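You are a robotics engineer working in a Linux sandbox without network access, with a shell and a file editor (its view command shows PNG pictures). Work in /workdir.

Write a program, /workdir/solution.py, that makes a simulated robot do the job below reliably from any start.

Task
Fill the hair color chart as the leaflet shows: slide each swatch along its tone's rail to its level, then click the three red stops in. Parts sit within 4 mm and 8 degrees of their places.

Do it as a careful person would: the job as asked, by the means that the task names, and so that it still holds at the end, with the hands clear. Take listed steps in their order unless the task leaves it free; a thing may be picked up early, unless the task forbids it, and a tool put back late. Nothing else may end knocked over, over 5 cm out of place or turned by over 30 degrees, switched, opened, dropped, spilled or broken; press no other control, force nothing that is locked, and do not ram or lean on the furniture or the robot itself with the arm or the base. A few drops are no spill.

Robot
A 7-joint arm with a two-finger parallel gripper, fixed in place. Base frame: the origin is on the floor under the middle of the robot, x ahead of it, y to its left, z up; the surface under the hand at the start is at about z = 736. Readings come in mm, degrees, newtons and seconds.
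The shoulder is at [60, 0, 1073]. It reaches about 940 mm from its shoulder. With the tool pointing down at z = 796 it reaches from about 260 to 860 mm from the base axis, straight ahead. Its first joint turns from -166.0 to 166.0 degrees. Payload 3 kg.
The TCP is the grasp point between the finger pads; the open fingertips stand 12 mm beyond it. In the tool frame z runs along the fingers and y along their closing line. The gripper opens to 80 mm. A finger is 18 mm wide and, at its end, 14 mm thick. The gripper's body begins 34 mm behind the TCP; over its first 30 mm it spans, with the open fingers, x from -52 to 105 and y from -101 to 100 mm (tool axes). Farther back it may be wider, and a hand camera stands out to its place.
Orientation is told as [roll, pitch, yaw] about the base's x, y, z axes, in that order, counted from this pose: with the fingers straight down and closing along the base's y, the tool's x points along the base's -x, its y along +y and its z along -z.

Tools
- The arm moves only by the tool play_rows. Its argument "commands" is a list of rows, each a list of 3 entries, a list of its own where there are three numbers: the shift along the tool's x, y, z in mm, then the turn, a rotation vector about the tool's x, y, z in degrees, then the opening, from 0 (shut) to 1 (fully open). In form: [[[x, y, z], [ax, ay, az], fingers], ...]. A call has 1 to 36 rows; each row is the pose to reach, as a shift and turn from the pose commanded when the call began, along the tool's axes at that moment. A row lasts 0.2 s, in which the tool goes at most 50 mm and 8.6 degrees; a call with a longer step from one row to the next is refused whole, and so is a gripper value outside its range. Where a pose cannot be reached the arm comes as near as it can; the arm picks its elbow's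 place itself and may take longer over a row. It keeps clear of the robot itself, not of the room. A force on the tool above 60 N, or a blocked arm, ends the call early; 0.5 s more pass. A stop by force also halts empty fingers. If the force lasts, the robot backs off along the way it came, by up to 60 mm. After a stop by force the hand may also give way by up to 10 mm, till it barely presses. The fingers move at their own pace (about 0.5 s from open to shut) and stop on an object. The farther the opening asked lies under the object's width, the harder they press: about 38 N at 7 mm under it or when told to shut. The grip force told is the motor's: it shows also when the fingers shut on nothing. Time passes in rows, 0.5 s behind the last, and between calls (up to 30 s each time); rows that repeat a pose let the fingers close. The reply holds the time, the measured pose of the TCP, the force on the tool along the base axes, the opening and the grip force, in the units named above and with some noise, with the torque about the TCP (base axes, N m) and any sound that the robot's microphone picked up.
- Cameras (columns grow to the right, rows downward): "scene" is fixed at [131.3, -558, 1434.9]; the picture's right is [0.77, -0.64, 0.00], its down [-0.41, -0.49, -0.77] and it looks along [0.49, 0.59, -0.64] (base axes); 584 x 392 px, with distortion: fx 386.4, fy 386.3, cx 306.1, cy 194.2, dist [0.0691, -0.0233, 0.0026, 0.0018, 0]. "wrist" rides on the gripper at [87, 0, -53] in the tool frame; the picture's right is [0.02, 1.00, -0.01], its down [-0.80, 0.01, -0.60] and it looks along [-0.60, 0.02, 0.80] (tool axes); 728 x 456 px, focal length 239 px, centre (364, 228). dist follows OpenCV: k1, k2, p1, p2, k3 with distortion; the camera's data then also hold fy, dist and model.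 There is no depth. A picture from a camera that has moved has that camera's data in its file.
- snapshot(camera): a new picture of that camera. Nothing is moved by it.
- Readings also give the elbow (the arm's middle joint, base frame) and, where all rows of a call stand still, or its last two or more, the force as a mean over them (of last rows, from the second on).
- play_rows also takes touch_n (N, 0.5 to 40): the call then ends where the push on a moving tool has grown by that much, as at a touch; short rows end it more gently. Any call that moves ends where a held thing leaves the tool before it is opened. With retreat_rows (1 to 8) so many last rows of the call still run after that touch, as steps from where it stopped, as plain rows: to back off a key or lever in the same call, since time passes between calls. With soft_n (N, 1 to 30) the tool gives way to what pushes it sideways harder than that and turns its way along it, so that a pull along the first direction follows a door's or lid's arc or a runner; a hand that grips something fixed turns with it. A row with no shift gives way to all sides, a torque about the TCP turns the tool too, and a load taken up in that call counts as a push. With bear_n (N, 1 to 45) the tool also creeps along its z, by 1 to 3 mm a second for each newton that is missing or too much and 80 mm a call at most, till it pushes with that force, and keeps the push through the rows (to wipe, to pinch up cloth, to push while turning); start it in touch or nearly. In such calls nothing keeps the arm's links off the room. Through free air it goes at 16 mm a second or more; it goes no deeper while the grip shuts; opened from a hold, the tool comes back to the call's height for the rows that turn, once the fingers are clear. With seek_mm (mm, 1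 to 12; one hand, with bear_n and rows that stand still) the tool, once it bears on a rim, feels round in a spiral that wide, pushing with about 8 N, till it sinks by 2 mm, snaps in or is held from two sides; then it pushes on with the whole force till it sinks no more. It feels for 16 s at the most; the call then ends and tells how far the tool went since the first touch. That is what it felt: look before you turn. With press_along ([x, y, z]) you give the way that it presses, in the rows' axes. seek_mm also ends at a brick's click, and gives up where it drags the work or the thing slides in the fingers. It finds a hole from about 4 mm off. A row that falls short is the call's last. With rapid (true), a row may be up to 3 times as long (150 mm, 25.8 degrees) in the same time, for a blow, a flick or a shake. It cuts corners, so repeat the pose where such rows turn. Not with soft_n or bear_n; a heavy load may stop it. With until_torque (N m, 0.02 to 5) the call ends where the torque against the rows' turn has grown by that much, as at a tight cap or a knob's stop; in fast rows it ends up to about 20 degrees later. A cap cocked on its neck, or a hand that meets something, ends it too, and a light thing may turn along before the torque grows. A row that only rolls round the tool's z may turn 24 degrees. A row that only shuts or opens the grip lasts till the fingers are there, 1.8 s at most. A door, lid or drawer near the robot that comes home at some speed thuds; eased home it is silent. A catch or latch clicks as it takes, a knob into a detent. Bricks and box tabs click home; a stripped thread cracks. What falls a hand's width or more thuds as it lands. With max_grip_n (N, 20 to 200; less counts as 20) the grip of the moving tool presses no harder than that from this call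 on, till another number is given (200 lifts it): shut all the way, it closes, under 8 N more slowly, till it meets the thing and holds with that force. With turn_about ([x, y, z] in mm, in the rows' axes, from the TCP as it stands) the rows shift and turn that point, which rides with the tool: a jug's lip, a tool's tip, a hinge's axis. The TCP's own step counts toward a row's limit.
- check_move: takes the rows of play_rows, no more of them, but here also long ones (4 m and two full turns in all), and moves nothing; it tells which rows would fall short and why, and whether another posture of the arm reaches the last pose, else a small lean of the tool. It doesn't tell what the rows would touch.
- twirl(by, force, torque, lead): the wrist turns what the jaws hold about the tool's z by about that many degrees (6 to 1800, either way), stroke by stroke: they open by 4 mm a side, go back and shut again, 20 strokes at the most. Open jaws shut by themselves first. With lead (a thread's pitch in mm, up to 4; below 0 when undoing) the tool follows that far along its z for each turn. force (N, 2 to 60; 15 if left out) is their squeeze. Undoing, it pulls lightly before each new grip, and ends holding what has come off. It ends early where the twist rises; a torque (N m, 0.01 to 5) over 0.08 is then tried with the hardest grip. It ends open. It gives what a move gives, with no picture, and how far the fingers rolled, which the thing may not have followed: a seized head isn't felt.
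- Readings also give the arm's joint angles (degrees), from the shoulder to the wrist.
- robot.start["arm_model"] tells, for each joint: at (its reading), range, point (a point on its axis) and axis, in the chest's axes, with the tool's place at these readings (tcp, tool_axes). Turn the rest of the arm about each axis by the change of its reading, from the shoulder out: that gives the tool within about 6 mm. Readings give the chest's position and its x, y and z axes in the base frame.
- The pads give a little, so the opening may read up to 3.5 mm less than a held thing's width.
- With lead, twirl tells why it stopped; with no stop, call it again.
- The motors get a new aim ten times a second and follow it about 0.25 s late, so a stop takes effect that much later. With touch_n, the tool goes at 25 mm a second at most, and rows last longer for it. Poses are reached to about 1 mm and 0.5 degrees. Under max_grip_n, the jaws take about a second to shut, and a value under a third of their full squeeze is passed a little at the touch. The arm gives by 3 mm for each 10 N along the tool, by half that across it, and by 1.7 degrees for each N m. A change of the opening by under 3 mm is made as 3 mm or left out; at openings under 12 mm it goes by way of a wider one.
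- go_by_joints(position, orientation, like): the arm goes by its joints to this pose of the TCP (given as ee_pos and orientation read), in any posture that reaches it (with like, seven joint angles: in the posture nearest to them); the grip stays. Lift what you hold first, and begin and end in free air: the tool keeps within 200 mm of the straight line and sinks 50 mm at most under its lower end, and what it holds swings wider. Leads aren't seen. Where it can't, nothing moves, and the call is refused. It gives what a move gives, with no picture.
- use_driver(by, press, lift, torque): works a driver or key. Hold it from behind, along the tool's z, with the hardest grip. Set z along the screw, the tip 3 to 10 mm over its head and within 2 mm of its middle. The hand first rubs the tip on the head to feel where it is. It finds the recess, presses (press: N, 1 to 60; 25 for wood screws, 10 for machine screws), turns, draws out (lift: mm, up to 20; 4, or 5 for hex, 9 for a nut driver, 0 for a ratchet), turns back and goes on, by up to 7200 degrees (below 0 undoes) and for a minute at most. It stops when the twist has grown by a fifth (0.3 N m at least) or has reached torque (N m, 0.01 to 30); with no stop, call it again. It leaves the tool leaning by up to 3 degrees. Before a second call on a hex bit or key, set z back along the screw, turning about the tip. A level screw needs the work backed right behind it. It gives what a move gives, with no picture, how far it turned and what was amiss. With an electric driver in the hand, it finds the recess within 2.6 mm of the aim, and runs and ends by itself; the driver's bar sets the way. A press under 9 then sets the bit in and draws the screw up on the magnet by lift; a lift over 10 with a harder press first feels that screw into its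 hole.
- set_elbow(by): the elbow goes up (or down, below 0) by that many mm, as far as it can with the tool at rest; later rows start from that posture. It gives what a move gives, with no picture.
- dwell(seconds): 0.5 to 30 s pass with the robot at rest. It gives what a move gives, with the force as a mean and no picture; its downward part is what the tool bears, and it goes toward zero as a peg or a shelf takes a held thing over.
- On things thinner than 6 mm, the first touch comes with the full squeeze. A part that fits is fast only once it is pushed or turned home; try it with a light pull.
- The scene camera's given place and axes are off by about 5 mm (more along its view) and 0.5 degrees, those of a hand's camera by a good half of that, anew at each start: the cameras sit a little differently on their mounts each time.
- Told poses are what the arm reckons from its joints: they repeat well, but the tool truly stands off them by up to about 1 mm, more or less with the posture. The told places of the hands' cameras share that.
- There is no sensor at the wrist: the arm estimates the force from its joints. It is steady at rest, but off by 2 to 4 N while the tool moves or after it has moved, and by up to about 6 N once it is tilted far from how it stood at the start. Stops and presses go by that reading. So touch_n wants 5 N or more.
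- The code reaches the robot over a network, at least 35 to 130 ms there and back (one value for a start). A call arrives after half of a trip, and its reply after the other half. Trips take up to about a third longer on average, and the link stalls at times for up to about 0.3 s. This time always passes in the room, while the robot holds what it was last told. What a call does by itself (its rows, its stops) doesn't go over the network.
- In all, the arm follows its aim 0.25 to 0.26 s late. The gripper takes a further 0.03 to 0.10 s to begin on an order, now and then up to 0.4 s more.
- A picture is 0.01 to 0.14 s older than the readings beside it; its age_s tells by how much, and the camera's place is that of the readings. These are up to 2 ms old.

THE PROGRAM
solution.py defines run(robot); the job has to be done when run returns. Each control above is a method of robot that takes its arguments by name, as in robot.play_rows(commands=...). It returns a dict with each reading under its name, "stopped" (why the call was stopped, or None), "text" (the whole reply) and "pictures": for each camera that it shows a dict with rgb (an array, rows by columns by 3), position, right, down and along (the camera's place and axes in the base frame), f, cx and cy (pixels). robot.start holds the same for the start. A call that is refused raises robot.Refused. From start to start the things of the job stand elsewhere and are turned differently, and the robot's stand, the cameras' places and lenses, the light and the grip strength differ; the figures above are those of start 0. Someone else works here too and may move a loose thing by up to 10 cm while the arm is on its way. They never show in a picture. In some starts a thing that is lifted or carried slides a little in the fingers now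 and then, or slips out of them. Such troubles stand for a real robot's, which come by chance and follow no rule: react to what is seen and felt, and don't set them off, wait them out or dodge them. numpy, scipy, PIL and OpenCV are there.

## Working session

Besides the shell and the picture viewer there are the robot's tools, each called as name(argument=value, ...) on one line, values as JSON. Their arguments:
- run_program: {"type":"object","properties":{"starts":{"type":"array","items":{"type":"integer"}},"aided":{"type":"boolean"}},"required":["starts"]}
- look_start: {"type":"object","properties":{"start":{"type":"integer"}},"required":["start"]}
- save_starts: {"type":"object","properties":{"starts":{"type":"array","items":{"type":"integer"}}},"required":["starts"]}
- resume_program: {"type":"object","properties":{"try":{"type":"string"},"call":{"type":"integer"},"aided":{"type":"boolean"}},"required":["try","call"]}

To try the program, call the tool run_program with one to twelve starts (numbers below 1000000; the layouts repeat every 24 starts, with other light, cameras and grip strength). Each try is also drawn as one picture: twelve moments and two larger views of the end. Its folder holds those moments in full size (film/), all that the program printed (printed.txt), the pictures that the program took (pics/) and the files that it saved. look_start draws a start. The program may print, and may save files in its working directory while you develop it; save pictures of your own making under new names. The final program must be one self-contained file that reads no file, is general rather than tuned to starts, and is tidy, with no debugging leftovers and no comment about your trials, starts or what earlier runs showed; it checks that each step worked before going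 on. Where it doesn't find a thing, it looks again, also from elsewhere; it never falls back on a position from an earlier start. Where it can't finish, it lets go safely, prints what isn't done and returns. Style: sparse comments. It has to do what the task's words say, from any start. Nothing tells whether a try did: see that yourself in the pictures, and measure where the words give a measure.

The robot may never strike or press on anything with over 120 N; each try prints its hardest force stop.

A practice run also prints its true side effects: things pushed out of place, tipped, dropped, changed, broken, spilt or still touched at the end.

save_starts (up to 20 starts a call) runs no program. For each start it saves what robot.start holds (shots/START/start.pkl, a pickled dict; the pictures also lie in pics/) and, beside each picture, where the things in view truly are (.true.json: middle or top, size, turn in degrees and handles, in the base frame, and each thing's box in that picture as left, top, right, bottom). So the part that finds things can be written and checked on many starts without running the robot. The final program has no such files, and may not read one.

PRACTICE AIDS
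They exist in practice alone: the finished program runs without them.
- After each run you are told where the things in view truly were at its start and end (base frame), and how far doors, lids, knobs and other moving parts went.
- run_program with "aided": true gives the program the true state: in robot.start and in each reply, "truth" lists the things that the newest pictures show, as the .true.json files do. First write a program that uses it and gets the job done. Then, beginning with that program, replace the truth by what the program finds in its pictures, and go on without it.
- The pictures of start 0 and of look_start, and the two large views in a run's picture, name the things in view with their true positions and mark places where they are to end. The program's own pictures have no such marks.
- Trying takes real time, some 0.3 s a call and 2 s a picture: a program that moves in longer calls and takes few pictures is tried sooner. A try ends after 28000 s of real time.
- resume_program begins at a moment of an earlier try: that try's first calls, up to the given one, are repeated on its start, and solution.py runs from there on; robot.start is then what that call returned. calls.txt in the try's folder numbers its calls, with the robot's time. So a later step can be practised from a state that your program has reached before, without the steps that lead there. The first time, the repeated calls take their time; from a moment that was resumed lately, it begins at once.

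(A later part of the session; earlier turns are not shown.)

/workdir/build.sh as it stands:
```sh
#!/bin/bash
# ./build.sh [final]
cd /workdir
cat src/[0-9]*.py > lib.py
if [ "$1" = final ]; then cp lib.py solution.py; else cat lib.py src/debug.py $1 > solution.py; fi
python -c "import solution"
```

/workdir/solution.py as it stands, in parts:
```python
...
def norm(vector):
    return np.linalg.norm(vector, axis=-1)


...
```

```bash
cd /workdir; ls runs/022_start235 | head -20; cat runs/022_start235/printed.txt | cut -c1-300; for s in 235 222 236 217; do echo == $s; grep -A2 -B1 '> untwist' runs/022_start$s/log.txt | cut -c1-220; done; ls *.py
```

```text
calls.txt
film
film.png
log.txt
pics
printed.txt
solution.py
state.pkl
The chart is filled and its three stops are in.
calls 490 real 796 troubles [] {'advance': 17, 'move_aside': 1, 'survey': 1, 'look_around': 1, 'follow_board': 3, 'untwist': 1}
== 235
 379    play 17 [ -11.4  -57.7 -182.4]  -> [311.5, -336.8, 1019.7] [0.1, 0.2, -53.2] F [-1.6, 2.1, -2.1] w 79.4   t 558.9 q [62, 38, -119, 144, 37, 62, -29]
 379 > untwist [ 311.5 -336.5 1020.1]
 380    go_b 1 [0 0 0]  -> [311.7, -336.3, 1019.9] [0.0, 0.1, -53.4] F [-3.2, 1.5, -2.1] w 79.4   t 563.5 q [-55, -18, 2, 146, 1, 52, 0]
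 381    play 17 [-66.2  40.6 196.2]  -> [383.7, -365.3, 823.9] [-0.1, -0.2, -154.1] F [-1.9, 1.4, 0.0] w 79.4   t 567.4 q [-53, 17, 4, 139, -4, 24, 108]
== 222
 478    play 15 [  -9.7   96.8 -186.6]  -> [402.3, -243.3, 1011.9] [0.1, 0.0, -35.6] F [0.6, -0.7, 0.3] w 79.6   t 735.7 q [90, 29, -127, 146, 28, 56, -22]
 478 > untwist [ 402.4 -243.2 1012.1]
 479    go_b 1 [0 0 0]  -> [402.7, -243.1, 1012.3] [0.1, 0.2, -35.3] F [0.0, -0.1, 0.6] w 79.6   t 740.4 q [-34, -18, -1, 147, 0, 51, 0]
 480    play 15 [102.2  38.  205.6]  -> [341.1, -152.9, 806.6] [0.3, 0.0, -119.5] F [-0.4, -0.6, 0.6] w 79.6   t 744.1 q [-42, 3, 12, 169, -6, 7, 95]
== 236
 377    play 18 [ -27.7  -87.6 -102.9]  -> [441.5, -174.5, 1014.5] [0.0, -0.1, -24.8] F [0.5, -0.2, -0.1] w 80.0   t 603.7 q [98, 32, -124, 145, 31, 58, -24]
 377 > untwist [ 441.7 -175.  1014.4]
 378    go_b 1 [0 0 0]  -> [441.7, -175.0, 1013.9] [0.2, 0.1, -24.4] F [1.0, -0.6, -1.4] w 80.0   t 608.2 q [-25, -18, 0, 147, 0, 51, 0]
 379    play 10 [-145.2   78.9  184. ]  -> [606.2, -163.8, 830.4] [-0.3, 0.1, 4.8] F [-0.6, -0.6, -0.1] w 80.0   t 610.8 q [-20, 26, 3, 123, -3, 32, -19]
== 217
 539    play 28 [ -91.8   -2.8 -100.1]  -> [294.0, 349.0, 1016.4] [-0.1, -0.1, 56.1] F [1.6, 0.6, 1.1] w 80.0   t 817.9 q [-81, 24, 138, 146, -20, 54, 16]
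 539 > untwist [ 294.1  348.7 1016.6]
 540    go_b 1 [0 0 0]  -> [293.6, 348.8, 1016.7] [0.1, 0.1, 56.3] F [0.9, 1.2, -0.4] w 80.0   t 822.9 q [54, -18, 2, 147, 1, 51, -1]
 541    play 28 [ -3.7  -3.2 162.3]  -> [298.7, 349.9, 854.6] [0.3, 39.9, -122.0] F [2.4, 0.4, 0.5] w 80.0   t 831.0 q [138, -50, -104, 156, -140, 34, -87]
--
 543    play 28 [ 101.3    0.  -126.5]  -> [296.4, 346.5, 1016.0] [0.0, -0.1, 55.6] F [2.0, -0.1, 0.8] w 80.0   t 837.7 q [127, -46, -66, 144, -46, 68, 35]
 543 > untwist [ 296.7  346.9 1016.6]
 544    go_b 1 [0 0 0]  -> [296.6, 347.0, 1016.8] [-0.2, -0.2, 55.8] F [2.8, 0.1, 1.4] w 80.0   t 840.6 q [54, -18, 2, 147, 0, 51, 0]
 545    play 28 [-133.     4.3  170.3]  -> [368.0, 459.3, 846.4] [-0.3, -0.1, -122.2] F [0.9, -1.4, -0.8] w 80.0   t 846.8 q [50, 22, 6, 126, -4, 32, -179]
--
 555    play 11 [ 159.3  221.8 -102. ]  -> [479.2, 25.4, 1016.7] [0.1, 0.0, 3.3] F [1.3, -0.3, 0.0] w 80.0   t 870.8 q [-102, 53, 112, 142, -51, 73, 39]
 555 > untwist [ 479.1   25.3 1016.6]
 556    go_b 1 [0 0 0]  -> [478.0, 24.8, 1016.3] [0.2, -0.1, 3.4] F [0.4, -0.8, 1.9] w 80.0   t 874.8 q [3, -18, 0, 147, 0, 51, 0]
 557    play 19 [-256.5  -68.   130.3]  -> [739.1, -27.2, 885.7] [0.3, 0.1, 117.9] F [2.6, 2.3, 0.7] w 80.0   t 879.2 q [-6, 35, 4, 96, -3, 49, -118]
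ba.py
ba2.py
ba3.py
ba4.py
cl.py
dl.py
ed.py
gl.py
gl2.py
lay.py
lib.py
mont.py
pk.py
qs.py
rl.py
show.py
solution.py
st.py
t1.py
t10.py
t11.py
t12.py
t13.py
t14.py
t15.py
t16.py
t2.py
t3.py
t4.py
t5.py
t6.py
t7.py
t7ref.py
t8.py
t9.py
tl.py
```

View /workdir/runs/022_start234/film.png

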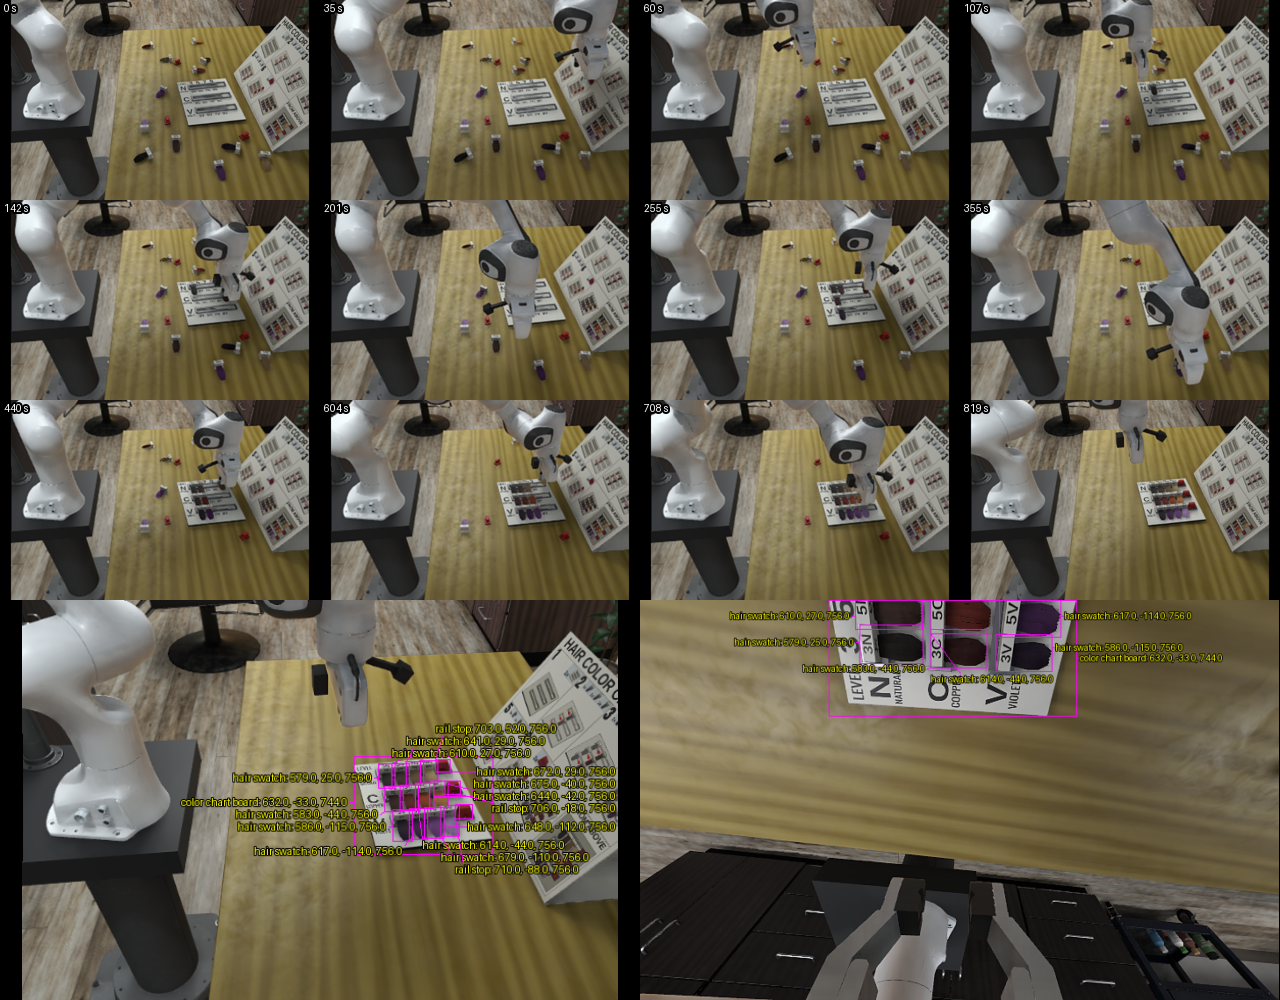

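```bash
cd /workdir && cat src/40_board.py src/50_parts.py
```

```text
def label_glyphs(label, x, y, height):
    """Places a level's digit and a tone's letter side by side: (character, x, y, height) for each."""
    digit_x, letter_x = {"N": (-0.545, 0.399), "C": (-0.532, 0.405), "V": (-0.481, 0.407)}[label[1]]
    digit_size = {"3": 1.02, "5": 1.01, "7": 0.995, "9": 1.02}[label[0]]
    letter_size = 1.025 if label[1] == "C" else 1.0
    return ((label[0], x + digit_x * height, y, height * digit_size),
            (label[1], x + letter_x * height, y, height * letter_size))


@lru_cache(maxsize=None)
def ink(glyphs, middle, half, pitch):
    """A picture of printed characters: 0 on the ink and 1 on the paper."""
    rows, columns = raster(*half, pitch).shape[:2]
    fine = int(np.clip(pitch / 0.05, 4, 10))
    image = np.ones((rows * fine, columns * fine), np.uint8)
    for character, x, y, height in glyphs:
        outlines = [np.array([pair.split(",") for pair in outline.split()], float) * height / 100
                    for outline in GLYPHS[character].split("|")]
        pixels = [((outline + [x, y] - middle) * [1, -1] / pitch + [columns / 2, rows / 2]) * fine
                  for outline in outlines]
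        cv2.fillPoly(image, [np.floor(outline).astype(np.int32) for outline in pixels], 0)
    return cv2.resize(image.astype(np.float32), (columns, rows), interpolation=cv2.INTER_AREA)


def board_marks():
    """The print on the board, by name: its characters, its middle and its half size."""
    marks = {}
    for label in LABELS:
        middle = (LEVEL_X[label[0]], RAIL_Y[label[1]] - 26.93)
        height = {"N": 11.4, "C": 11.5, "V": 11.96}[label[1]]
        marks[label] = (label_glyphs(label, *middle, height), middle, (13, 7.5))
    for level, x in zip(LEVELS, (-52.65, -20.3, 11.75, 43.7)):
        marks[level] = (((level, x, 115.2, 21.6),), (x, 116.5), (10, 11))
    for tone, x in zip(TONES, (-94.0, -93.6, -93.75)):
        marks[tone] = (((tone, x, RAIL_Y[tone] + 1, 25.4),), (-98, RAIL_Y[tone] + 1), (11, 14.5))
    return marks


MARKS = board_marks()


def best_match(image, template):
    """The best correlation, and its offset from the middle in pixels (right, up)."""
    image = image.copy()
    image[::2, ::2] += 1  # keeps the correlation defined where the picture is blank
    scores = cv2.matchTemplate(image, template, cv2.TM_CCOEFF_NORMED)
    _, best, _, (x, y) = cv2.minMaxLoc(scores)
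    if not (0 < x < scores.shape[1] - 1 and 0 < y < scores.shape[0] - 1):
        return 0.0, np.zeros(3)
    dx, dy = [0.5 * (a - c) / min(a - 2 * b + c, -1e-9)
              for a, b, c in (scores[y, x - 1:x + 2], scores[y - 1:y + 2, x])]
    return best, np.array([x + dx - (scores.shape[1] - 1) / 2, (scores.shape[0] - 1) / 2 - y - dy, 0])


def board_sketch(pitch):
    half = (BOARD_HALF[0] + 14, BOARD_HALF[1] + 14)
    image = ink(sum((mark[0] for mark in MARKS.values()), ()), (0, 0), half, 1.0).copy()
    x, y, _ = np.moveaxis(raster(*half, 1.0), -1, 0)
    for rail in RAIL_Y.values():
        off = abs(y - rail)
        hollow = (x > -66) & (x < 94) & (off < np.where(x > 61, 11.5, 7))
        image[(x > -74) & (x < 99) & (off < 15) & ~hollow] = 0.45
        image[(abs(x + 94) < 17) & (abs(y - rail + 22) < 5)] = 0.7
    image[(abs(x) > BOARD_HALF[0]) | (abs(y) > BOARD_HALF[1])] = 0.45
    points = raster(half[0] - pitch, half[1] - pitch, pitch)
    pixels = (points[..., :2] * [1, -1] + [x.max(), y.max()]).astype(np.float32)
    return cv2.remap(blur(image, pitch / 2), pixels, None, cv2.INTER_LINEAR), points


def spot_board(view, around, reach, scales=(0.94, 1.0, 1.06)):
    """Searches a picture for the board's overall look: gives a score, its frame and its scale."""
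    def detail(image):
        return blur(image, 0.8) - 0.8 * blur(image, 4)

    pitch = 4.0
    sketch, points = board_sketch(pitch)
    sketch = detail(sketch)
    whiteness = blur(view.rgb.min(2), max(0.5, 1.5 / view.pixel_size(around)))
    field = raster(reach + 150, reach + 150, pitch)
    found = []
    for scale, yaw in itertools.product(scales, range(0, 360, 6)):
        frame = Frame(around, yawed(yaw))
        score, offset = best_match(detail(view.sample(whiteness, frame(field * scale))), sketch)
        found.append((score, *frame(offset * pitch * scale)[:2], yaw, 100 * scale))

    def placed(x):
        return Frame(np.array([x[0], x[1], around[2]]), yawed(x[2]))

    def mismatch(x):
        seen = detail(view.sample(whiteness, placed(x)(points * x[3] / 100)))
        return -standardized(seen.ravel()) @ standardized(sketch.ravel())

    x, cost = descend(mismatch, max(found)[1:], [2, 2, 2, 2])
    return -cost, placed(x), x[3] / 100


def descend(cost, start, steps, tolerance=0.03):
    simplex = np.array(start, float) + np.vstack([np.zeros(len(steps)), np.diag(steps)])
    fit = minimize(cost, simplex[0], method="Nelder-Mead",
                   options={"initial_simplex": simplex, "xatol": tolerance, "fatol": 1e-3, "maxfev": 400})
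    return fit.x, fit.fun


def find_marks(view, board, scale, slack, names=tuple(MARKS)):
    """Finds print near where it is expected: gives its places on the board and in the picture."""
    pitch = 0.5
    places, pixels = [], []
    for glyphs, middle, half in (MARKS[name] for name in names):
        place = np.array([*middle, 0.0])
        if not view.shows(board((place + raster(*half, 4)) * scale)):
            continue
        softness = 0.6 * view.pixel_size(board(place * scale)) / pitch
        window = board((place + raster(half[0] + slack, half[1] + slack, pitch)) * scale)
        score, offset = best_match(view.sample(view.gray, window),
                                   blur(ink(glyphs, middle, half, pitch), softness))
        if score > 0.82:
            places.append(place)
            pixels.append(view.project(board((place + offset * pitch) * scale)))
    return np.reshape(places, (-1, 3)), np.reshape(pixels, (-1, 2))


def calibrate(views, board, scale):
    """Fits the board's frame and scale together with the error in the hand camera's told place."""
    fix = np.zeros(6)
    fix_spread, arm_spread = np.repeat([4.0, 0.4], 3), np.repeat([0.3, 0.05], 3)
    for slack in (12, 4):
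        seen = [(view, *find_marks(view.corrected(fix), board, scale, slack)) for view in views]
        seen = [sight for sight in seen if len(sight[1]) >= 5]
        if len(seen) < 4:
            raise Trouble("the board's print is not readable")

        def errors(x):
            frame = Frame(x[6:9], yawed(x[9]))
            wobbles = x[11:].reshape(-1, 6)
            misses = [view.corrected(x[:6] + wobble).project(frame(places * x[10])) - pixels
                      for (view, places, pixels), wobble in zip(seen, wobbles)]
            return np.concatenate([np.vstack(misses).ravel() / 0.2, x[:6] / fix_spread,
                                   (wobbles / arm_spread).ravel()])

        start = np.concatenate([fix, board.p, [board.yaw, scale], np.zeros(6 * len(seen))])
        x = least_squares(errors, start, loss="soft_l1", f_scale=2, x_scale="jac", max_nfev=60).x
        fix, board, scale = x[:6], Frame(x[6:9], yawed(x[9])), x[10]
        if slack == 4 and np.median(abs(errors(x))) > 2:
            raise Trouble("the pictures of the board disagree")
    return fix, board, scale


def triangulate(views):
    """Points in space of the features that pairs of pictures share."""
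    sift, matcher = cv2.SIFT_create(contrastThreshold=0.02), cv2.BFMatcher()
    features = []
    for view in views:
        keys, codes = sift.detectAndCompute(view.gray.astype(np.uint8), view.clear.astype(np.uint8))
        if len(keys) > 1:
            features.append((view.camera.p, view.rays([key.pt for key in keys]), codes))
    points = []
    for (pa, rays_a, codes_a), (pb, rays_b, codes_b) in itertools.combinations(features, 2):
        for best, second in matcher.knnMatch(codes_a, codes_b, 2):
            a, b = rays_a[best.queryIdx], rays_b[best.trainIdx]
            if best.distance < 0.8 * second.distance and a @ b < 0.99:
                ta, tb = np.linalg.solve([[1, -a @ b], [a @ b, -1]], [a @ (pb - pa), b @ (pb - pa)])
                if min(ta, tb) > 100 and norm(pa + ta * a - pb - tb * b) < 2:
                    points.append(pa + ta * a)
    return np.reshape(points, (-1, 3))


@dataclass
class Leaflet:
    """The leaflet's stand as an obstacle: a wedge whose frame has x across its front edge, inward."""
    frame: Frame
    half_width: float
    slope: float

    def distance(self, points):
        x, y, z = self.frame.local(points).T
        front = (self.slope * z - x) / np.hypot(1, self.slope)
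        return np.max([front, abs(y) - self.half_width, z - 310], 0)


def find_leaflet(views, board, table):
    points = triangulate(views) - UP * table
    points = points[(points[:, 2] > 35) & (points[:, 2] < 300) & (norm((points - board.p)[:, :2]) < 650)]
    best = np.zeros(len(points), bool)
    picks = np.random.default_rng(0).integers(len(points), size=(3000, 3)) if len(points) else []
    for a, b, c in (points[pick] for pick in picks):
        normal = unit(np.cross(b - a, c - a))
        if 0.3 < abs(normal[2]) < 0.7:
            best = max(best, abs((points - a) @ normal) < 3, key=np.count_nonzero)
    if best.sum() < 40:
        raise Trouble("the leaflet's stand is not found")
    points = points[best]
    points = points[(norm(points[:, None] - points) < 40).sum(1) > 3]
    middle = points.mean(0)
    normal = np.linalg.svd(points - middle, full_matrices=False)[2][2]
    normal = normal * np.sign(normal[2])
    slope = normal[2] / norm(normal[:2])
    foot = Frame(middle, yawed(heading(-normal))).nudged([-slope * middle[2], 0, 0]).at_height(table)
    across = foot.local(points)[:, 1]
    view = min(views, key=lambda view: abs(foot.local(view.camera.p)[1]))
    paleness = view.rgb.min(2) / (view.rgb.max(2) + 10)
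    edges = []
    for side, last in ((-1, across.min()), (1, across.max())):
        y, z = np.meshgrid(last + side * np.arange(-30.0, 70), np.arange(10.0, 80, 2))
        strip = blur(view.sample(paleness, foot(np.stack([slope * z, y, z], -1))), 1.5)
        fall = np.median(strip[:, :-6] - strip[:, 6:], 0)[15:]
        edges.append(y[0, 18 + fall.argmax()] if fall.max() > 0.08 else last + side * 35)
    return Leaflet(foot.nudged([0, np.mean(edges), 0]), np.ptp(edges) / 2 + 2, slope)


@dataclass(eq=False)
class Part:
    kind: str
    frame: Frame
    score: float = 0.0

    @property
    def stands(self):
        return angle(self.frame.R[:, 2], UP) < 6

    def distance(self, points, scale):
        local = self.frame.local(points)
        return np.min([box_distance(local, box) for box in boxes_of(self.kind, scale)], 0)

    def agrees(self, other, slack):
        twist = min(norm(rotvec(self.frame.R.T @ other.frame.R @ yawed(spin))) for spin in spins_of(self.kind))
        return self.kind == other.kind and norm(self.frame.p - other.frame.p) < slack and twist < 3 * slack


def boxes_of(kind, scale):
    return (STOP_BOXES if kind == STOP else SWATCH_BOXES) * scale


def spins_of(kind):
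    """The turns that leave a standing part as it is."""
    return (0, 180) if kind == STOP else (0,)


TOP_HALF = (13, 5.4)


@lru_cache(maxsize=None)
def top_labels(pitch, softness):
    """The twelve labels as they look on a swatch's top, each as one row."""
    pictures = [ink(label_glyphs(label, -0.25, 0.1, 9.55), (0, 0), TOP_HALF, pitch) for label in LABELS]
    return standardized(np.array([blur(picture, softness / pitch).ravel() for picture in pictures]))


def label_scores(view, frame, scale, softness=0.5):
    seen = view.sample(view.gray, frame(raster(*TOP_HALF, 0.5) * scale))
    return top_labels(0.5, softness) @ standardized(seen.ravel())


def read_swatch(view, guess, scale, yaws=range(0, 360, 10), slack=4):
    """Finds and reads a swatch's label near a guess of its frame."""
    field = raster(TOP_HALF[0] + slack, TOP_HALF[1] + slack, 1.0) * scale
    frames = [guess.nudged([0, 0, 0], [0, 0, yaw]) for yaw in yaws]
    seen = np.array([blur(view.sample(view.gray, frame(field)), 0.5) for frame in frames])
    windows = np.lib.stride_tricks.sliding_window_view(seen, raster(*TOP_HALF, 1.0).shape[:2], (1, 2))
    scores = (standardized(windows.reshape(*windows.shape[:3], -1)) @ top_labels(1.0, 0.8).T).max(-1)
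    softness = round(float(np.clip(0.7 * view.pixel_size(guess.p), 0.4, 1.0)), 1)
    found = []
    for k in np.argsort(-scores.max((1, 2)))[:2]:
        row, column = np.unravel_index(scores[k].argmax(), scores[k].shape)
        frame = frames[k].nudged(np.array([column - slack, slack - row, 0]) * scale)
        if scores[k].max() > 0.6:
            def mismatch(x):
                return -label_scores(view, slid(frame, x), scale, softness).max()

            frame = slid(frame, descend(mismatch, [0, 0, 0], [0.5, 0.5, 3])[0])
        final = label_scores(view, frame, scale, softness)
        found.append(Part(LABELS[final.argmax()], frame, final.max()))
    return max(found, key=lambda part: part.score)


def slid(frame, x):
    return frame @ Frame(np.array([x[0], x[1], 0]), yawed(x[2]))


def redness(view, white):
    r, g, b = np.moveaxis(view.rgb / np.float32(white), -1, 0)
    return blur(np.minimum(r - 2 * g + b, 1.5 * (r - b)) / (r + g + b + 20), 0.6)


def ramp(values, start, length):
    return np.clip((values - start) / length, 0, 1)


def coverage(view, points, pixels, grown=0.0):
    """How far each pixel lies within the outline of a convex body: from 0 to 1."""
    hull = cv2.convexHull(view.project(points).astype(np.float32))[:, 0]
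    sides = unit(np.roll(hull, -1, 0) - hull)
    normals = sides[:, ::-1] * np.float32([1, -1])
    outside = (normals @ pixels.T - (normals * hull).sum(1)[:, None]).max(0)
    return np.clip(0.5 + (grown - outside) / 2, 0, 1)


def pixels_around(view, points, margin):
    region = np.zeros(view.gray.shape, np.uint8)
    view.paint(region, points, 1)
    rows, columns = np.nonzero(cv2.dilate(region, np.ones((2 * margin + 1,) * 2)) * view.clear)
    return np.float32([columns, rows]).T, (rows, columns)


def stop_outline(view, frame, scale, pixels):
    rounding = 1.2
    grown = (rounding - 0.2) * view.focal[0] / max(view.camera.local(frame.p)[2], 20)
    cores = boxes_of(STOP, scale) + [[rounding], [-rounding]]
    return np.maximum(*[coverage(view, frame(corners(box)), pixels, grown) for box in cores])


def fit_stop(view, red, guess, scale):
    """Fits a standing stop's outline to the red in the picture."""
    pixels, where = pixels_around(view, guess(corners([[-19, -19, -26], [19, 19, 0]]) * scale), 3)
    if len(pixels) < 100:
        return Part(STOP, guess)
    seen = standardized(ramp(red[where], np.percentile(red[where], 30) + 0.06, 0.14))

    def mismatch(x):
        return -standardized(stop_outline(view, slid(guess, x), scale, pixels)) @ seen

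    x, cost = descend(mismatch, min(([0, 0, yaw] for yaw in (0, 45, 90, 135)), key=mismatch), [2, 2, 15], 0.1)
    return Part(STOP, slid(guess, x), -cost)


def peaks(image, floor, spacing, most):
    rows, columns = np.nonzero((image > floor) & (image == ndimage.maximum_filter(image, spacing)))
    order = np.argsort(-image[rows, columns])[:most]
    return rows[order], columns[order]


def spot_parts(view, top, scale, white, wanted):
    """The parts that stand with their tops at this height, at the places that `wanted` accepts."""
    field = Frame(view.camera.p, yawed(heading(view.camera.R[:, 1]))).at_height(top)
    field = field(raster(220, 300, 1.0) + [70, 0, 0])
    shown = cv2.erode(view.sample(view.clear, field), np.ones((13, 13))) > 0.99
    shown &= wanted(field.reshape(-1, 3)).reshape(shown.shape)
    colours = view.sample(view.rgb, field) / np.float32(white)
    paper = cv2.morphologyEx(colours, cv2.MORPH_CLOSE, np.ones((5, 5)))
    pale = paper.min(2) > 0.72 * paper.max(2)
    strokes = (paper - colours).mean(2) / (paper.mean(2) + 30)
    parts = [read_swatch(view, Frame(p, np.eye(3)), scale)
             for p in field[peaks(blur(strokes * pale * shown, 4), 0.025, 11, 30)]]
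    parts = [part for part in parts if part.score > 0.78]
    red = redness(view, white)
    field = field - UP * 15 * scale
    for p in field[peaks(blur(view.sample(ramp(red, 0.12, 0.2), field), 8) * shown, 0.5, 25, 8)]:
        stop = fit_stop(view, red, Frame(p, np.eye(3)).at_height(top), scale)
        if stop.score > 0.85:
            parts.append(stop)
    return [part for part in parts if view.shows(part.frame(raster(12, 6, 6)))]


def paper_white(view, board, scale):
    """The colour cast of the hand's camera, from the board."""
    points = board(raster(100, 110, 5).reshape(-1, 3) * scale)
    colour = np.median(view.sample(view.rgb, points)[view.sample(view.clear, points) > 0.99], 0)
    return colour / colour.mean()
```

```bash
cd /workdir && cat src/55_fallen.py src/58_grasps.py
```

```text
def box_edges(kind):
    """The edges of a part's two rigid boxes, each by its ends."""
    return np.array([(a, b) for box in boxes_of(kind, 1.0)[:2] for a, b in itertools.combinations(corners(box), 2)
                     if np.count_nonzero(a - b) == 1 and norm(a - b) > 5])


@lru_cache(maxsize=None)
def wire_model(kind, step):
    """Points on a part's edges and strands, their directions, and from which sides each is seen."""
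    lines = list(box_edges(kind))
    if kind != STOP:
        for side in (-1, 1):
            strand = np.array(HAIR_SIDE) * [side, 1, 1]
            lines += zip(strand, strand[1:])
    samples = [(a + (b - a) * (k + 0.5) / count, unit(b - a))
               for a, b in lines for count in [max(1, round(norm(b - a) / step))] for k in range(count)]
    points, directions = np.moveaxis(np.float32(samples), 1, 0)
    sides = unit(np.indices((13, 13, 13)).reshape(3, -1).T - 6.01)
    seen = np.ones((len(sides), len(points)), bool)
    for box in boxes_of(kind, 1.0):
        box = box + [[0.4], [-0.4]]
        reach = (box[:, None, None] - points) / sides[:, None]
        enter, leave = reach.min(0).max(-1), reach.max(0).min(-1)
        seen &= (enter > leave) | (enter < 0)
    return points, directions, seen


class EdgeView:
    """How strongly a picture shows an edge, by place, direction and slack."""

    def __init__(self, view, weight):
        self.view = view
        gy, gx = np.gradient(blur(np.log(view.rgb + 25), 0.7), axis=(0, 1))
        xx, xy, yy = [blur((a * b).mean(2), 0.8) for a, b in ((gx, gx), (gx, gy), (gy, gy))]
        across = [np.sqrt(abs(xx * np.sin(a) ** 2 - xy * np.sin(2 * a) + yy * np.cos(a) ** 2))
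                  for a in np.radians(np.arange(0, 180, 15, dtype=np.float32))]
        maps = []
        for k in range(12):
            ridge = across[k] - np.maximum(2 * across[k - 6], 1.15 * blur(across[k], 2.5))
            strength = np.maximum(ridge - 0.003, 0)
            sharp = strength / (cv2.dilate(strength, np.ones((3, 3))) + 0.005) * weight * view.clear
            maps.append([sharp] + [blur(cv2.dilate(sharp, np.ones((size, size))), size / 3) for size in (3, 5)])
        self.maps = np.moveaxis(np.float32(maps), 1, 0)

    def support(self, points, directions, slack):
        pixels = self.view.project(points)
        dx, dy = np.moveaxis(self.view.project(points + directions) - pixels, -1, 0)
        way = np.round(np.arctan2(dy, dx) * 12 / np.pi).astype(int) % 12
        inside = np.clip(pixels, 0, np.array(self.maps.shape[:1:-1]) - 1)
        column, row = np.moveaxis(np.round(inside).astype(int), -1, 0)
        return self.maps[slack, way, row, column] * (inside == pixels).all(-1)


def space_lines(edge_views, around, reach, lengths):
    """Straight edges of about these lengths that the pictures agree on, above the point `around`."""
    heights = around[2] + np.arange(0, 72, 1.5)
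    found = []
    for edge_view in edge_views:
        view = edge_view.view
        lines = [cv2.createLineSegmentDetector(0, 0.8, 0.6, 1.0).detect(np.uint8(16 * np.sqrt(channel)))[0]
                 for channel in (view.rgb[..., 0], view.rgb[..., 1])]
        for ends in np.vstack([np.zeros((0, 1, 4))] + [some for some in lines if some is not None]).reshape(-1, 2, 2):
            a, b = [view.on_level(end, heights[:, None]) for end in ends]
            if norm(ends[1] - ends[0]) < 10 or norm((a - around)[:, :2]).min() > reach:
                continue
            a, b = np.broadcast_arrays(a[:, None], b)
            fits = (abs(norm(b - a)[..., None] + 1.5 - lengths).min(-1) < 3) & (norm((a - around)[..., :2]) < reach)
            if fits.any():
                a, b = a[fits, None], b[fits, None]
                points = a + (b - a) * np.linspace(0.1, 0.9, 5)[:, None]
                support = sum(other.support(points, unit(b - a), 0).mean(1) for other in edge_views)
                best = support.argmax()
                found.append((support[best] * norm(b - a)[best, 0] ** 0.3, a[best, 0], b[best, 0]))
    distinct = []
    for _, a, b in sorted(found, key=lambda line: -line[0]):
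        if all(norm(a + b - c - d) > 5 for c, d in distinct):
            distinct.append((a, b))
            yield a, b


def shortest_turn(a, b):
    """The rotation vector that takes one direction to another."""
    return unit(np.cross(a, b + np.array([1e-6, 2e-6, 3e-6]))) * angle(a, b)


def poses_on_line(a, b, edges):
    """Places and turns of a part that put one of its edges on the line from a to b."""
    spins = turn(np.arange(0, 360, 15)[:, None] * unit(b - a))
    for start, end in np.vstack([edges, edges[:, ::-1]]):
        if abs(norm(b - a) + 1.5 - norm(end - start)) < 3.5:
            turns = spins @ turn(shortest_turn(end - start, b - a))
            yield (a + b) / 2 - turns @ (start + end) / 2, turns


def unexplained_edges(view, kind, scale, white, known):
    """The edges in a picture that may belong to a part of this kind other than the known ones."""
    weight = np.ones_like(view.gray)
    for part in known:
        for ends in view.project(part.frame(box_edges(part.kind) * scale)):
            cv2.polylines(weight, [np.round(ends).astype(np.int32)], False, 0.2, 3)
    if kind == STOP:
        weight *= cv2.dilate(ramp(redness(view, white), 0.12, 0.2), np.ones((5, 5)))
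    return EdgeView(view, weight)


def fit_fallen(edge_views, kind, scale, around, reach, room):
    """Finds a part in any posture by its edges; `room` gives the distance of points from other things."""
    edges, boxes = box_edges(kind) * scale, boxes_of(kind, scale)[:2]
    middle = boxes[0].mean(0)
    hull = np.vstack([middle, *map(corners, boxes)])

    def rate(places, turns, step, slack):
        points, directions, seen = wire_model(kind, step)
        flipped = turns.transpose(0, 2, 1)
        points, directions = points * scale @ flipped + places[:, None], directions @ flipped
        total = count = 0
        for edge_view in edge_views:
            side = unit(np.einsum("ni,nij->nj", edge_view.view.camera.p - places, turns) - middle)
            shown = seen[np.round(6 * side + 6).astype(int) @ [169, 13, 1]]
            total += (edge_view.support(points, directions, slack) * shown).sum(1)
            count += shown.sum(1)
        return total / count

    def best_free(places, turns, scores, keep):
        gaps = room((hull @ turns.transpose(0, 2, 1) + places[:, None]).reshape(-1, 3)).reshape(-1, len(hull))
        free = np.flatnonzero((gaps.min(1) > -5) & (gaps.min(1) < 9) & (gaps[:, 0] > 4))
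        best = free[np.argsort(-scores[free])[:keep]]
        return places[best], turns[best]

    lines = (line for line in space_lines(edge_views, around, reach, np.unique(norm(edges[:, 1] - edges[:, 0])))
             if room(np.mean(line, 0)[None])[0] > 3)
    poses = [pose for line in itertools.islice(lines, 60) for pose in poses_on_line(*line, edges)]
    if not poses:
        return None
    places, turns = map(np.concatenate, zip(*poses))
    places, turns = best_free(places, turns, np.zeros(len(places)), None)
    scores = rate(places, turns, 8, 2)
    random = np.random.default_rng(0)
    rounds = (400, 8, 2, 1.5), (120, 8, 2, 1), (60, 6, 1, 0.7), (25, 4, 0, 0.4), (6, 2, 0, 0.2)
    for keep, step, slack, spread in rounds:
        places, turns = best_free(places, turns, scores, keep)
        if not len(places):
            return None
        scores = rate(places, turns, step, slack)
        for _ in range(min(100, 8000 // keep)):
            new_turns = turn(random.normal(0, 3 * spread, places.shape)) @ turns
            new_places = places + (turns - new_turns) @ middle + random.normal(0, spread, places.shape)
            new_scores = rate(new_places, new_turns, step, slack)
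            better = new_scores > scores
            places[better], turns[better], scores[better] = new_places[better], new_turns[better], new_scores[better]
    best = scores.argmax()
    return Part(kind, Frame(places[best], turns[best]), scores[best])


DOWN = (0, 0, -1)
# Ways to put a part down: its direction that points down as it is let go, the one that does
# once it is at rest, and how far that is from standing.
LANDINGS = {
    "swatch": [(DOWN, DOWN, 0), ((0, -1, -1), DOWN, 20), ((0, 1, 0.2), (0, 1, 0.2), 60),
               ((0, -0.45, 1), (0, -0.45, 1), 100), *[((x, 0, 0), (x, 0, 0), 50) for x in (-1, 1)]],
    STOP: [(DOWN, DOWN, 0), ((0, 0, 1), (0, 0, 1), 100),
           *[((x, y, 0.25), (x, y, 0.25), 50) for x, y in ((-1, 0), (1, 0), (0, -1), (0, 1))]],
}


@dataclass
class Grasp:
    """A way to hold a part: the tool's pose in the part's frame and the part's width there."""
    hold: Frame
    width: float
    opening: float
    cost: float = 0.0
    landing: tuple = DOWN
    rest: tuple = DOWN
    lift: float = 30.0


@lru_cache(maxsize=None)
def finger_points(opening):
    return np.vstack([lattice(box, 5) for box in finger_boxes(opening)])


def surface(boxes, step):
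    return np.vstack([lattice(box, step) for box in boxes])


def leaning(yaw, tilt):
    return yawed(yaw) @ turn([0, tilt, 0]) @ FINGERS_DOWN


def grasp_at(site, floor, width, yaw, tilt=0.0, room=15.0, cost=0.0):
    """The grasp at a site of a standing part whose fingertips reach down to the floor height."""
    tips = 12 * np.cos(np.radians(tilt)) + 9 * abs(np.sin(np.radians(tilt)))
    return Grasp(Frame(np.array([*site, floor + tips]), leaning(yaw, tilt)), width, width + room, cost)


def fitting_grasps(kind, scale):
    """Upright grasps across a part's thin side, with which it can be put into a rail."""
    floor = -18 * scale + 3 if kind == STOP else -13.5 * scale + 2.5
    return [grasp_at((0, 0), floor, 12.5 * scale, yaw, room=room) for room in (15, 7) for yaw in (180, 0)]


def moving_grasps(kind, scale):
    """All grasps with which a standing part can be taken elsewhere, the plainest first."""
    thin_floor, wide_floor, length = (-15, -15, 24) if kind == STOP else (-11, -19, 31.5)
    sites = [((x, 0), thin_floor, 12.5, 0, 30, 2 * abs(x)) for x in (0, -7, 7)]
    sites.append(((0, 0), wide_floor, length, 90, 20, 5))
    if kind != STOP:
        sites.append(((0, -27), -23.5, 24, 90, 40, 70))
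    grasps = [grasp_at(np.multiply(site, scale), floor * scale, width * scale, yaw + side + skew, tilt,
                       room + abs(skew) / 2, cost + abs(tilt) + abs(skew) + skew ** 2 / 30 + 2 * (15 - room))
              for site, floor, width, yaw, play, cost in sites for side in (0, 180) for room in (15, 7)
              for skew in range(-play, play + 1, 10) for tilt in (0, -12, 12, -22, 22, -30, 32, 42, 50)]
    off_centre = [Grasp(grasp.hold.nudged([0, shift, 0]), grasp.width, min(grasp.opening + 2 * abs(shift), 80),
                        grasp.cost + 40) for grasp in grasps for shift in (-15, 15)]
    return sorted(grasps + off_centre, key=lambda grasp: grasp.cost)


def pinch(points, rigid, slope):
    """How the pads close on points in the tool frame: the points' span, and how well they are held."""
    x, y, z = points.T
    near = (abs(x) < 11) & (z < 14)
    if not near.any() or z.min() < -30:
        return None
    low, high = y[near].min(), y[near].max()
    passed = (abs(x - slope * (14 - z) / 2) < 11 + abs(slope) * (14 - z) / 2) & (z < 14)
    on_pads = rigid & (abs(x) < 7.5) & (z > -6) & (z < 10)
    touches = [points[on_pads & (abs(y - side) < 2), ::2] for side in (low, high)]
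    firmness = min(map(len, touches))
    if firmness < 6 or high - low > 45 or np.ptp(y[passed]) > high - low + 3:
        return None
    opposed = norm(touches[0].mean(0) - touches[1].mean(0)) < 0.45 * (high - low)
    return (low, high, firmness) if opposed else None


def righting_grasps(part, scale, table):
    """Grasps for a part in any posture, first those with which it is put down nearest to standing."""
    boxes = boxes_of(part.kind, scale)
    body = part.frame(surface(boxes, 2))
    rigid = np.arange(len(body)) < len(surface(boxes[:2], 2))
    middle = body[rigid].mean(0)
    landings = LANDINGS.get(part.kind, LANDINGS["swatch"])
    directions, _, prices = map(np.array, zip(*landings))
    tilts = np.arange(-35, 76, 5)
    downs = np.array([-leaning(0, tilt)[2] for tilt in tilts])
    least_height = np.maximum((finger_points(30) @ downs.T).max(0) + 2.5, (HAND_POINTS @ downs.T).max(0) + 6)
    grasps = []
    for axis, side, tilt in itertools.product(part.frame.R.T, (0, 180), (0, -15, 15, -25, -30, -35, 30, 45)):
        crooked = abs(angle(axis, UP) - 90)
        if crooked > 40:
            continue
        R = leaning(heading(axis) + 90 + side, tilt)
        falls = downs @ R.T @ part.frame.R
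        costs = (1.3 * angle(falls[:, None], directions) + prices
                 + (0.1 * abs(tilts) + 0.12 * abs(tilt) + crooked / 2)[:, None])
        for x, z in itertools.product(range(-18, 19, 3), range(-24, 4, 3)):
            tool = Frame(middle, R).nudged([x, 0, z])
            points = tool.local(body)
            held = tool.p[2] - table > least_height[tilts == tilt][0] and pinch(points, rigid, -R[2, 0] / R[2, 2])
            if held:
                low, high, firmness = held
                allowed = np.where(((points @ downs.T).max(0) > least_height)[:, None], costs, np.inf)
                k, way = np.unravel_index(allowed.argmin(), allowed.shape)
                hold = part.frame.inverse() @ tool.nudged([0, (low + high) / 2, 0])
                grasps += [Grasp(hold, high - low, high - low + room, allowed.min() + 150 / firmness + 16 - room,
                                 tuple(falls[k]), landings[way][1], 65) for room in (16, 9)]
    return sorted((grasp for grasp in grasps if grasp.cost < np.inf), key=lambda grasp: grasp.cost)
```

```bash
cd /workdir && ./build.sh final && wc solution.py && grep -n -i -E "debug|truth|open\(|pickle|start [0-9]|trial|print\(" solution.py; awk 'length>120' solution.py | wc -l; python -m pyflakes solution.py 2>&1 | head; md5sum solution.py
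cat > chk.py <<'E'
"""usage: python chk.py < file ; each line: start: board(x y z yaw) then 15 parts, separated by ';'"""
import sys, numpy as np
from scipy.optimize import least_squares
X=[-52,-20,12,44]; Y=[85,12,-61]
for line in sys.stdin:
    if ':' not in line: continue
    name, rest = line.split(':'); T=np.array([[float(v) for v in p.split()] for p in rest.split(';')])
    b, sw, st = T[0], T[1:13], T[13:]
    def loc(p, dy):
        a=np.radians(b[3]+dy); R=np.array([[np.cos(a),-np.sin(a)],[np.sin(a),np.cos(a)]]); return (p[:,:2]-b[:2])@R
    nom=np.array([(x,y-21.5) for x in X for y in Y])
    def res(v):
        s=loc(st,v[1]); ns=np.array([(77.4,min(Y,key=lambda y:abs(y*v[0]-q[1]))) for q in s])
        return np.vstack([loc(sw,v[1])-nom*v[0], s-ns*v[0]]), ns
    v=least_squares(lambda v:res(v)[0][:,1],[1,0],bounds=([.8,-.5],[1.2,.5])).x
    r,ns=res(v); yaw=np.r_[(sw[:,3]-b[3]+180)%360-180,(st[:,3]-b[3]+90)%180-90]
    print(name,'scale %.3f'%v[0],'worst mm %.1f'%np.linalg.norm(r,axis=1).max(),'worst deg',abs(yaw).max(),'z above board',(T[1:,2]-b[2]).min(),(T[1:,2]-b[2]).max(),'stops in rails',len(set(ns[:,1])))
E
```

```text
 1624  8749 74246 solution.py
1620:        print(f"Not fitted: {', '.join(names)}. Gave up at {names[0]}: {trouble}.")
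1622:        print("The chart is filled and its three stops are in.")
0
python3.13: No module named pyflakes
9cf625945be9078fa18ea65d9c66778a  solution.py
```

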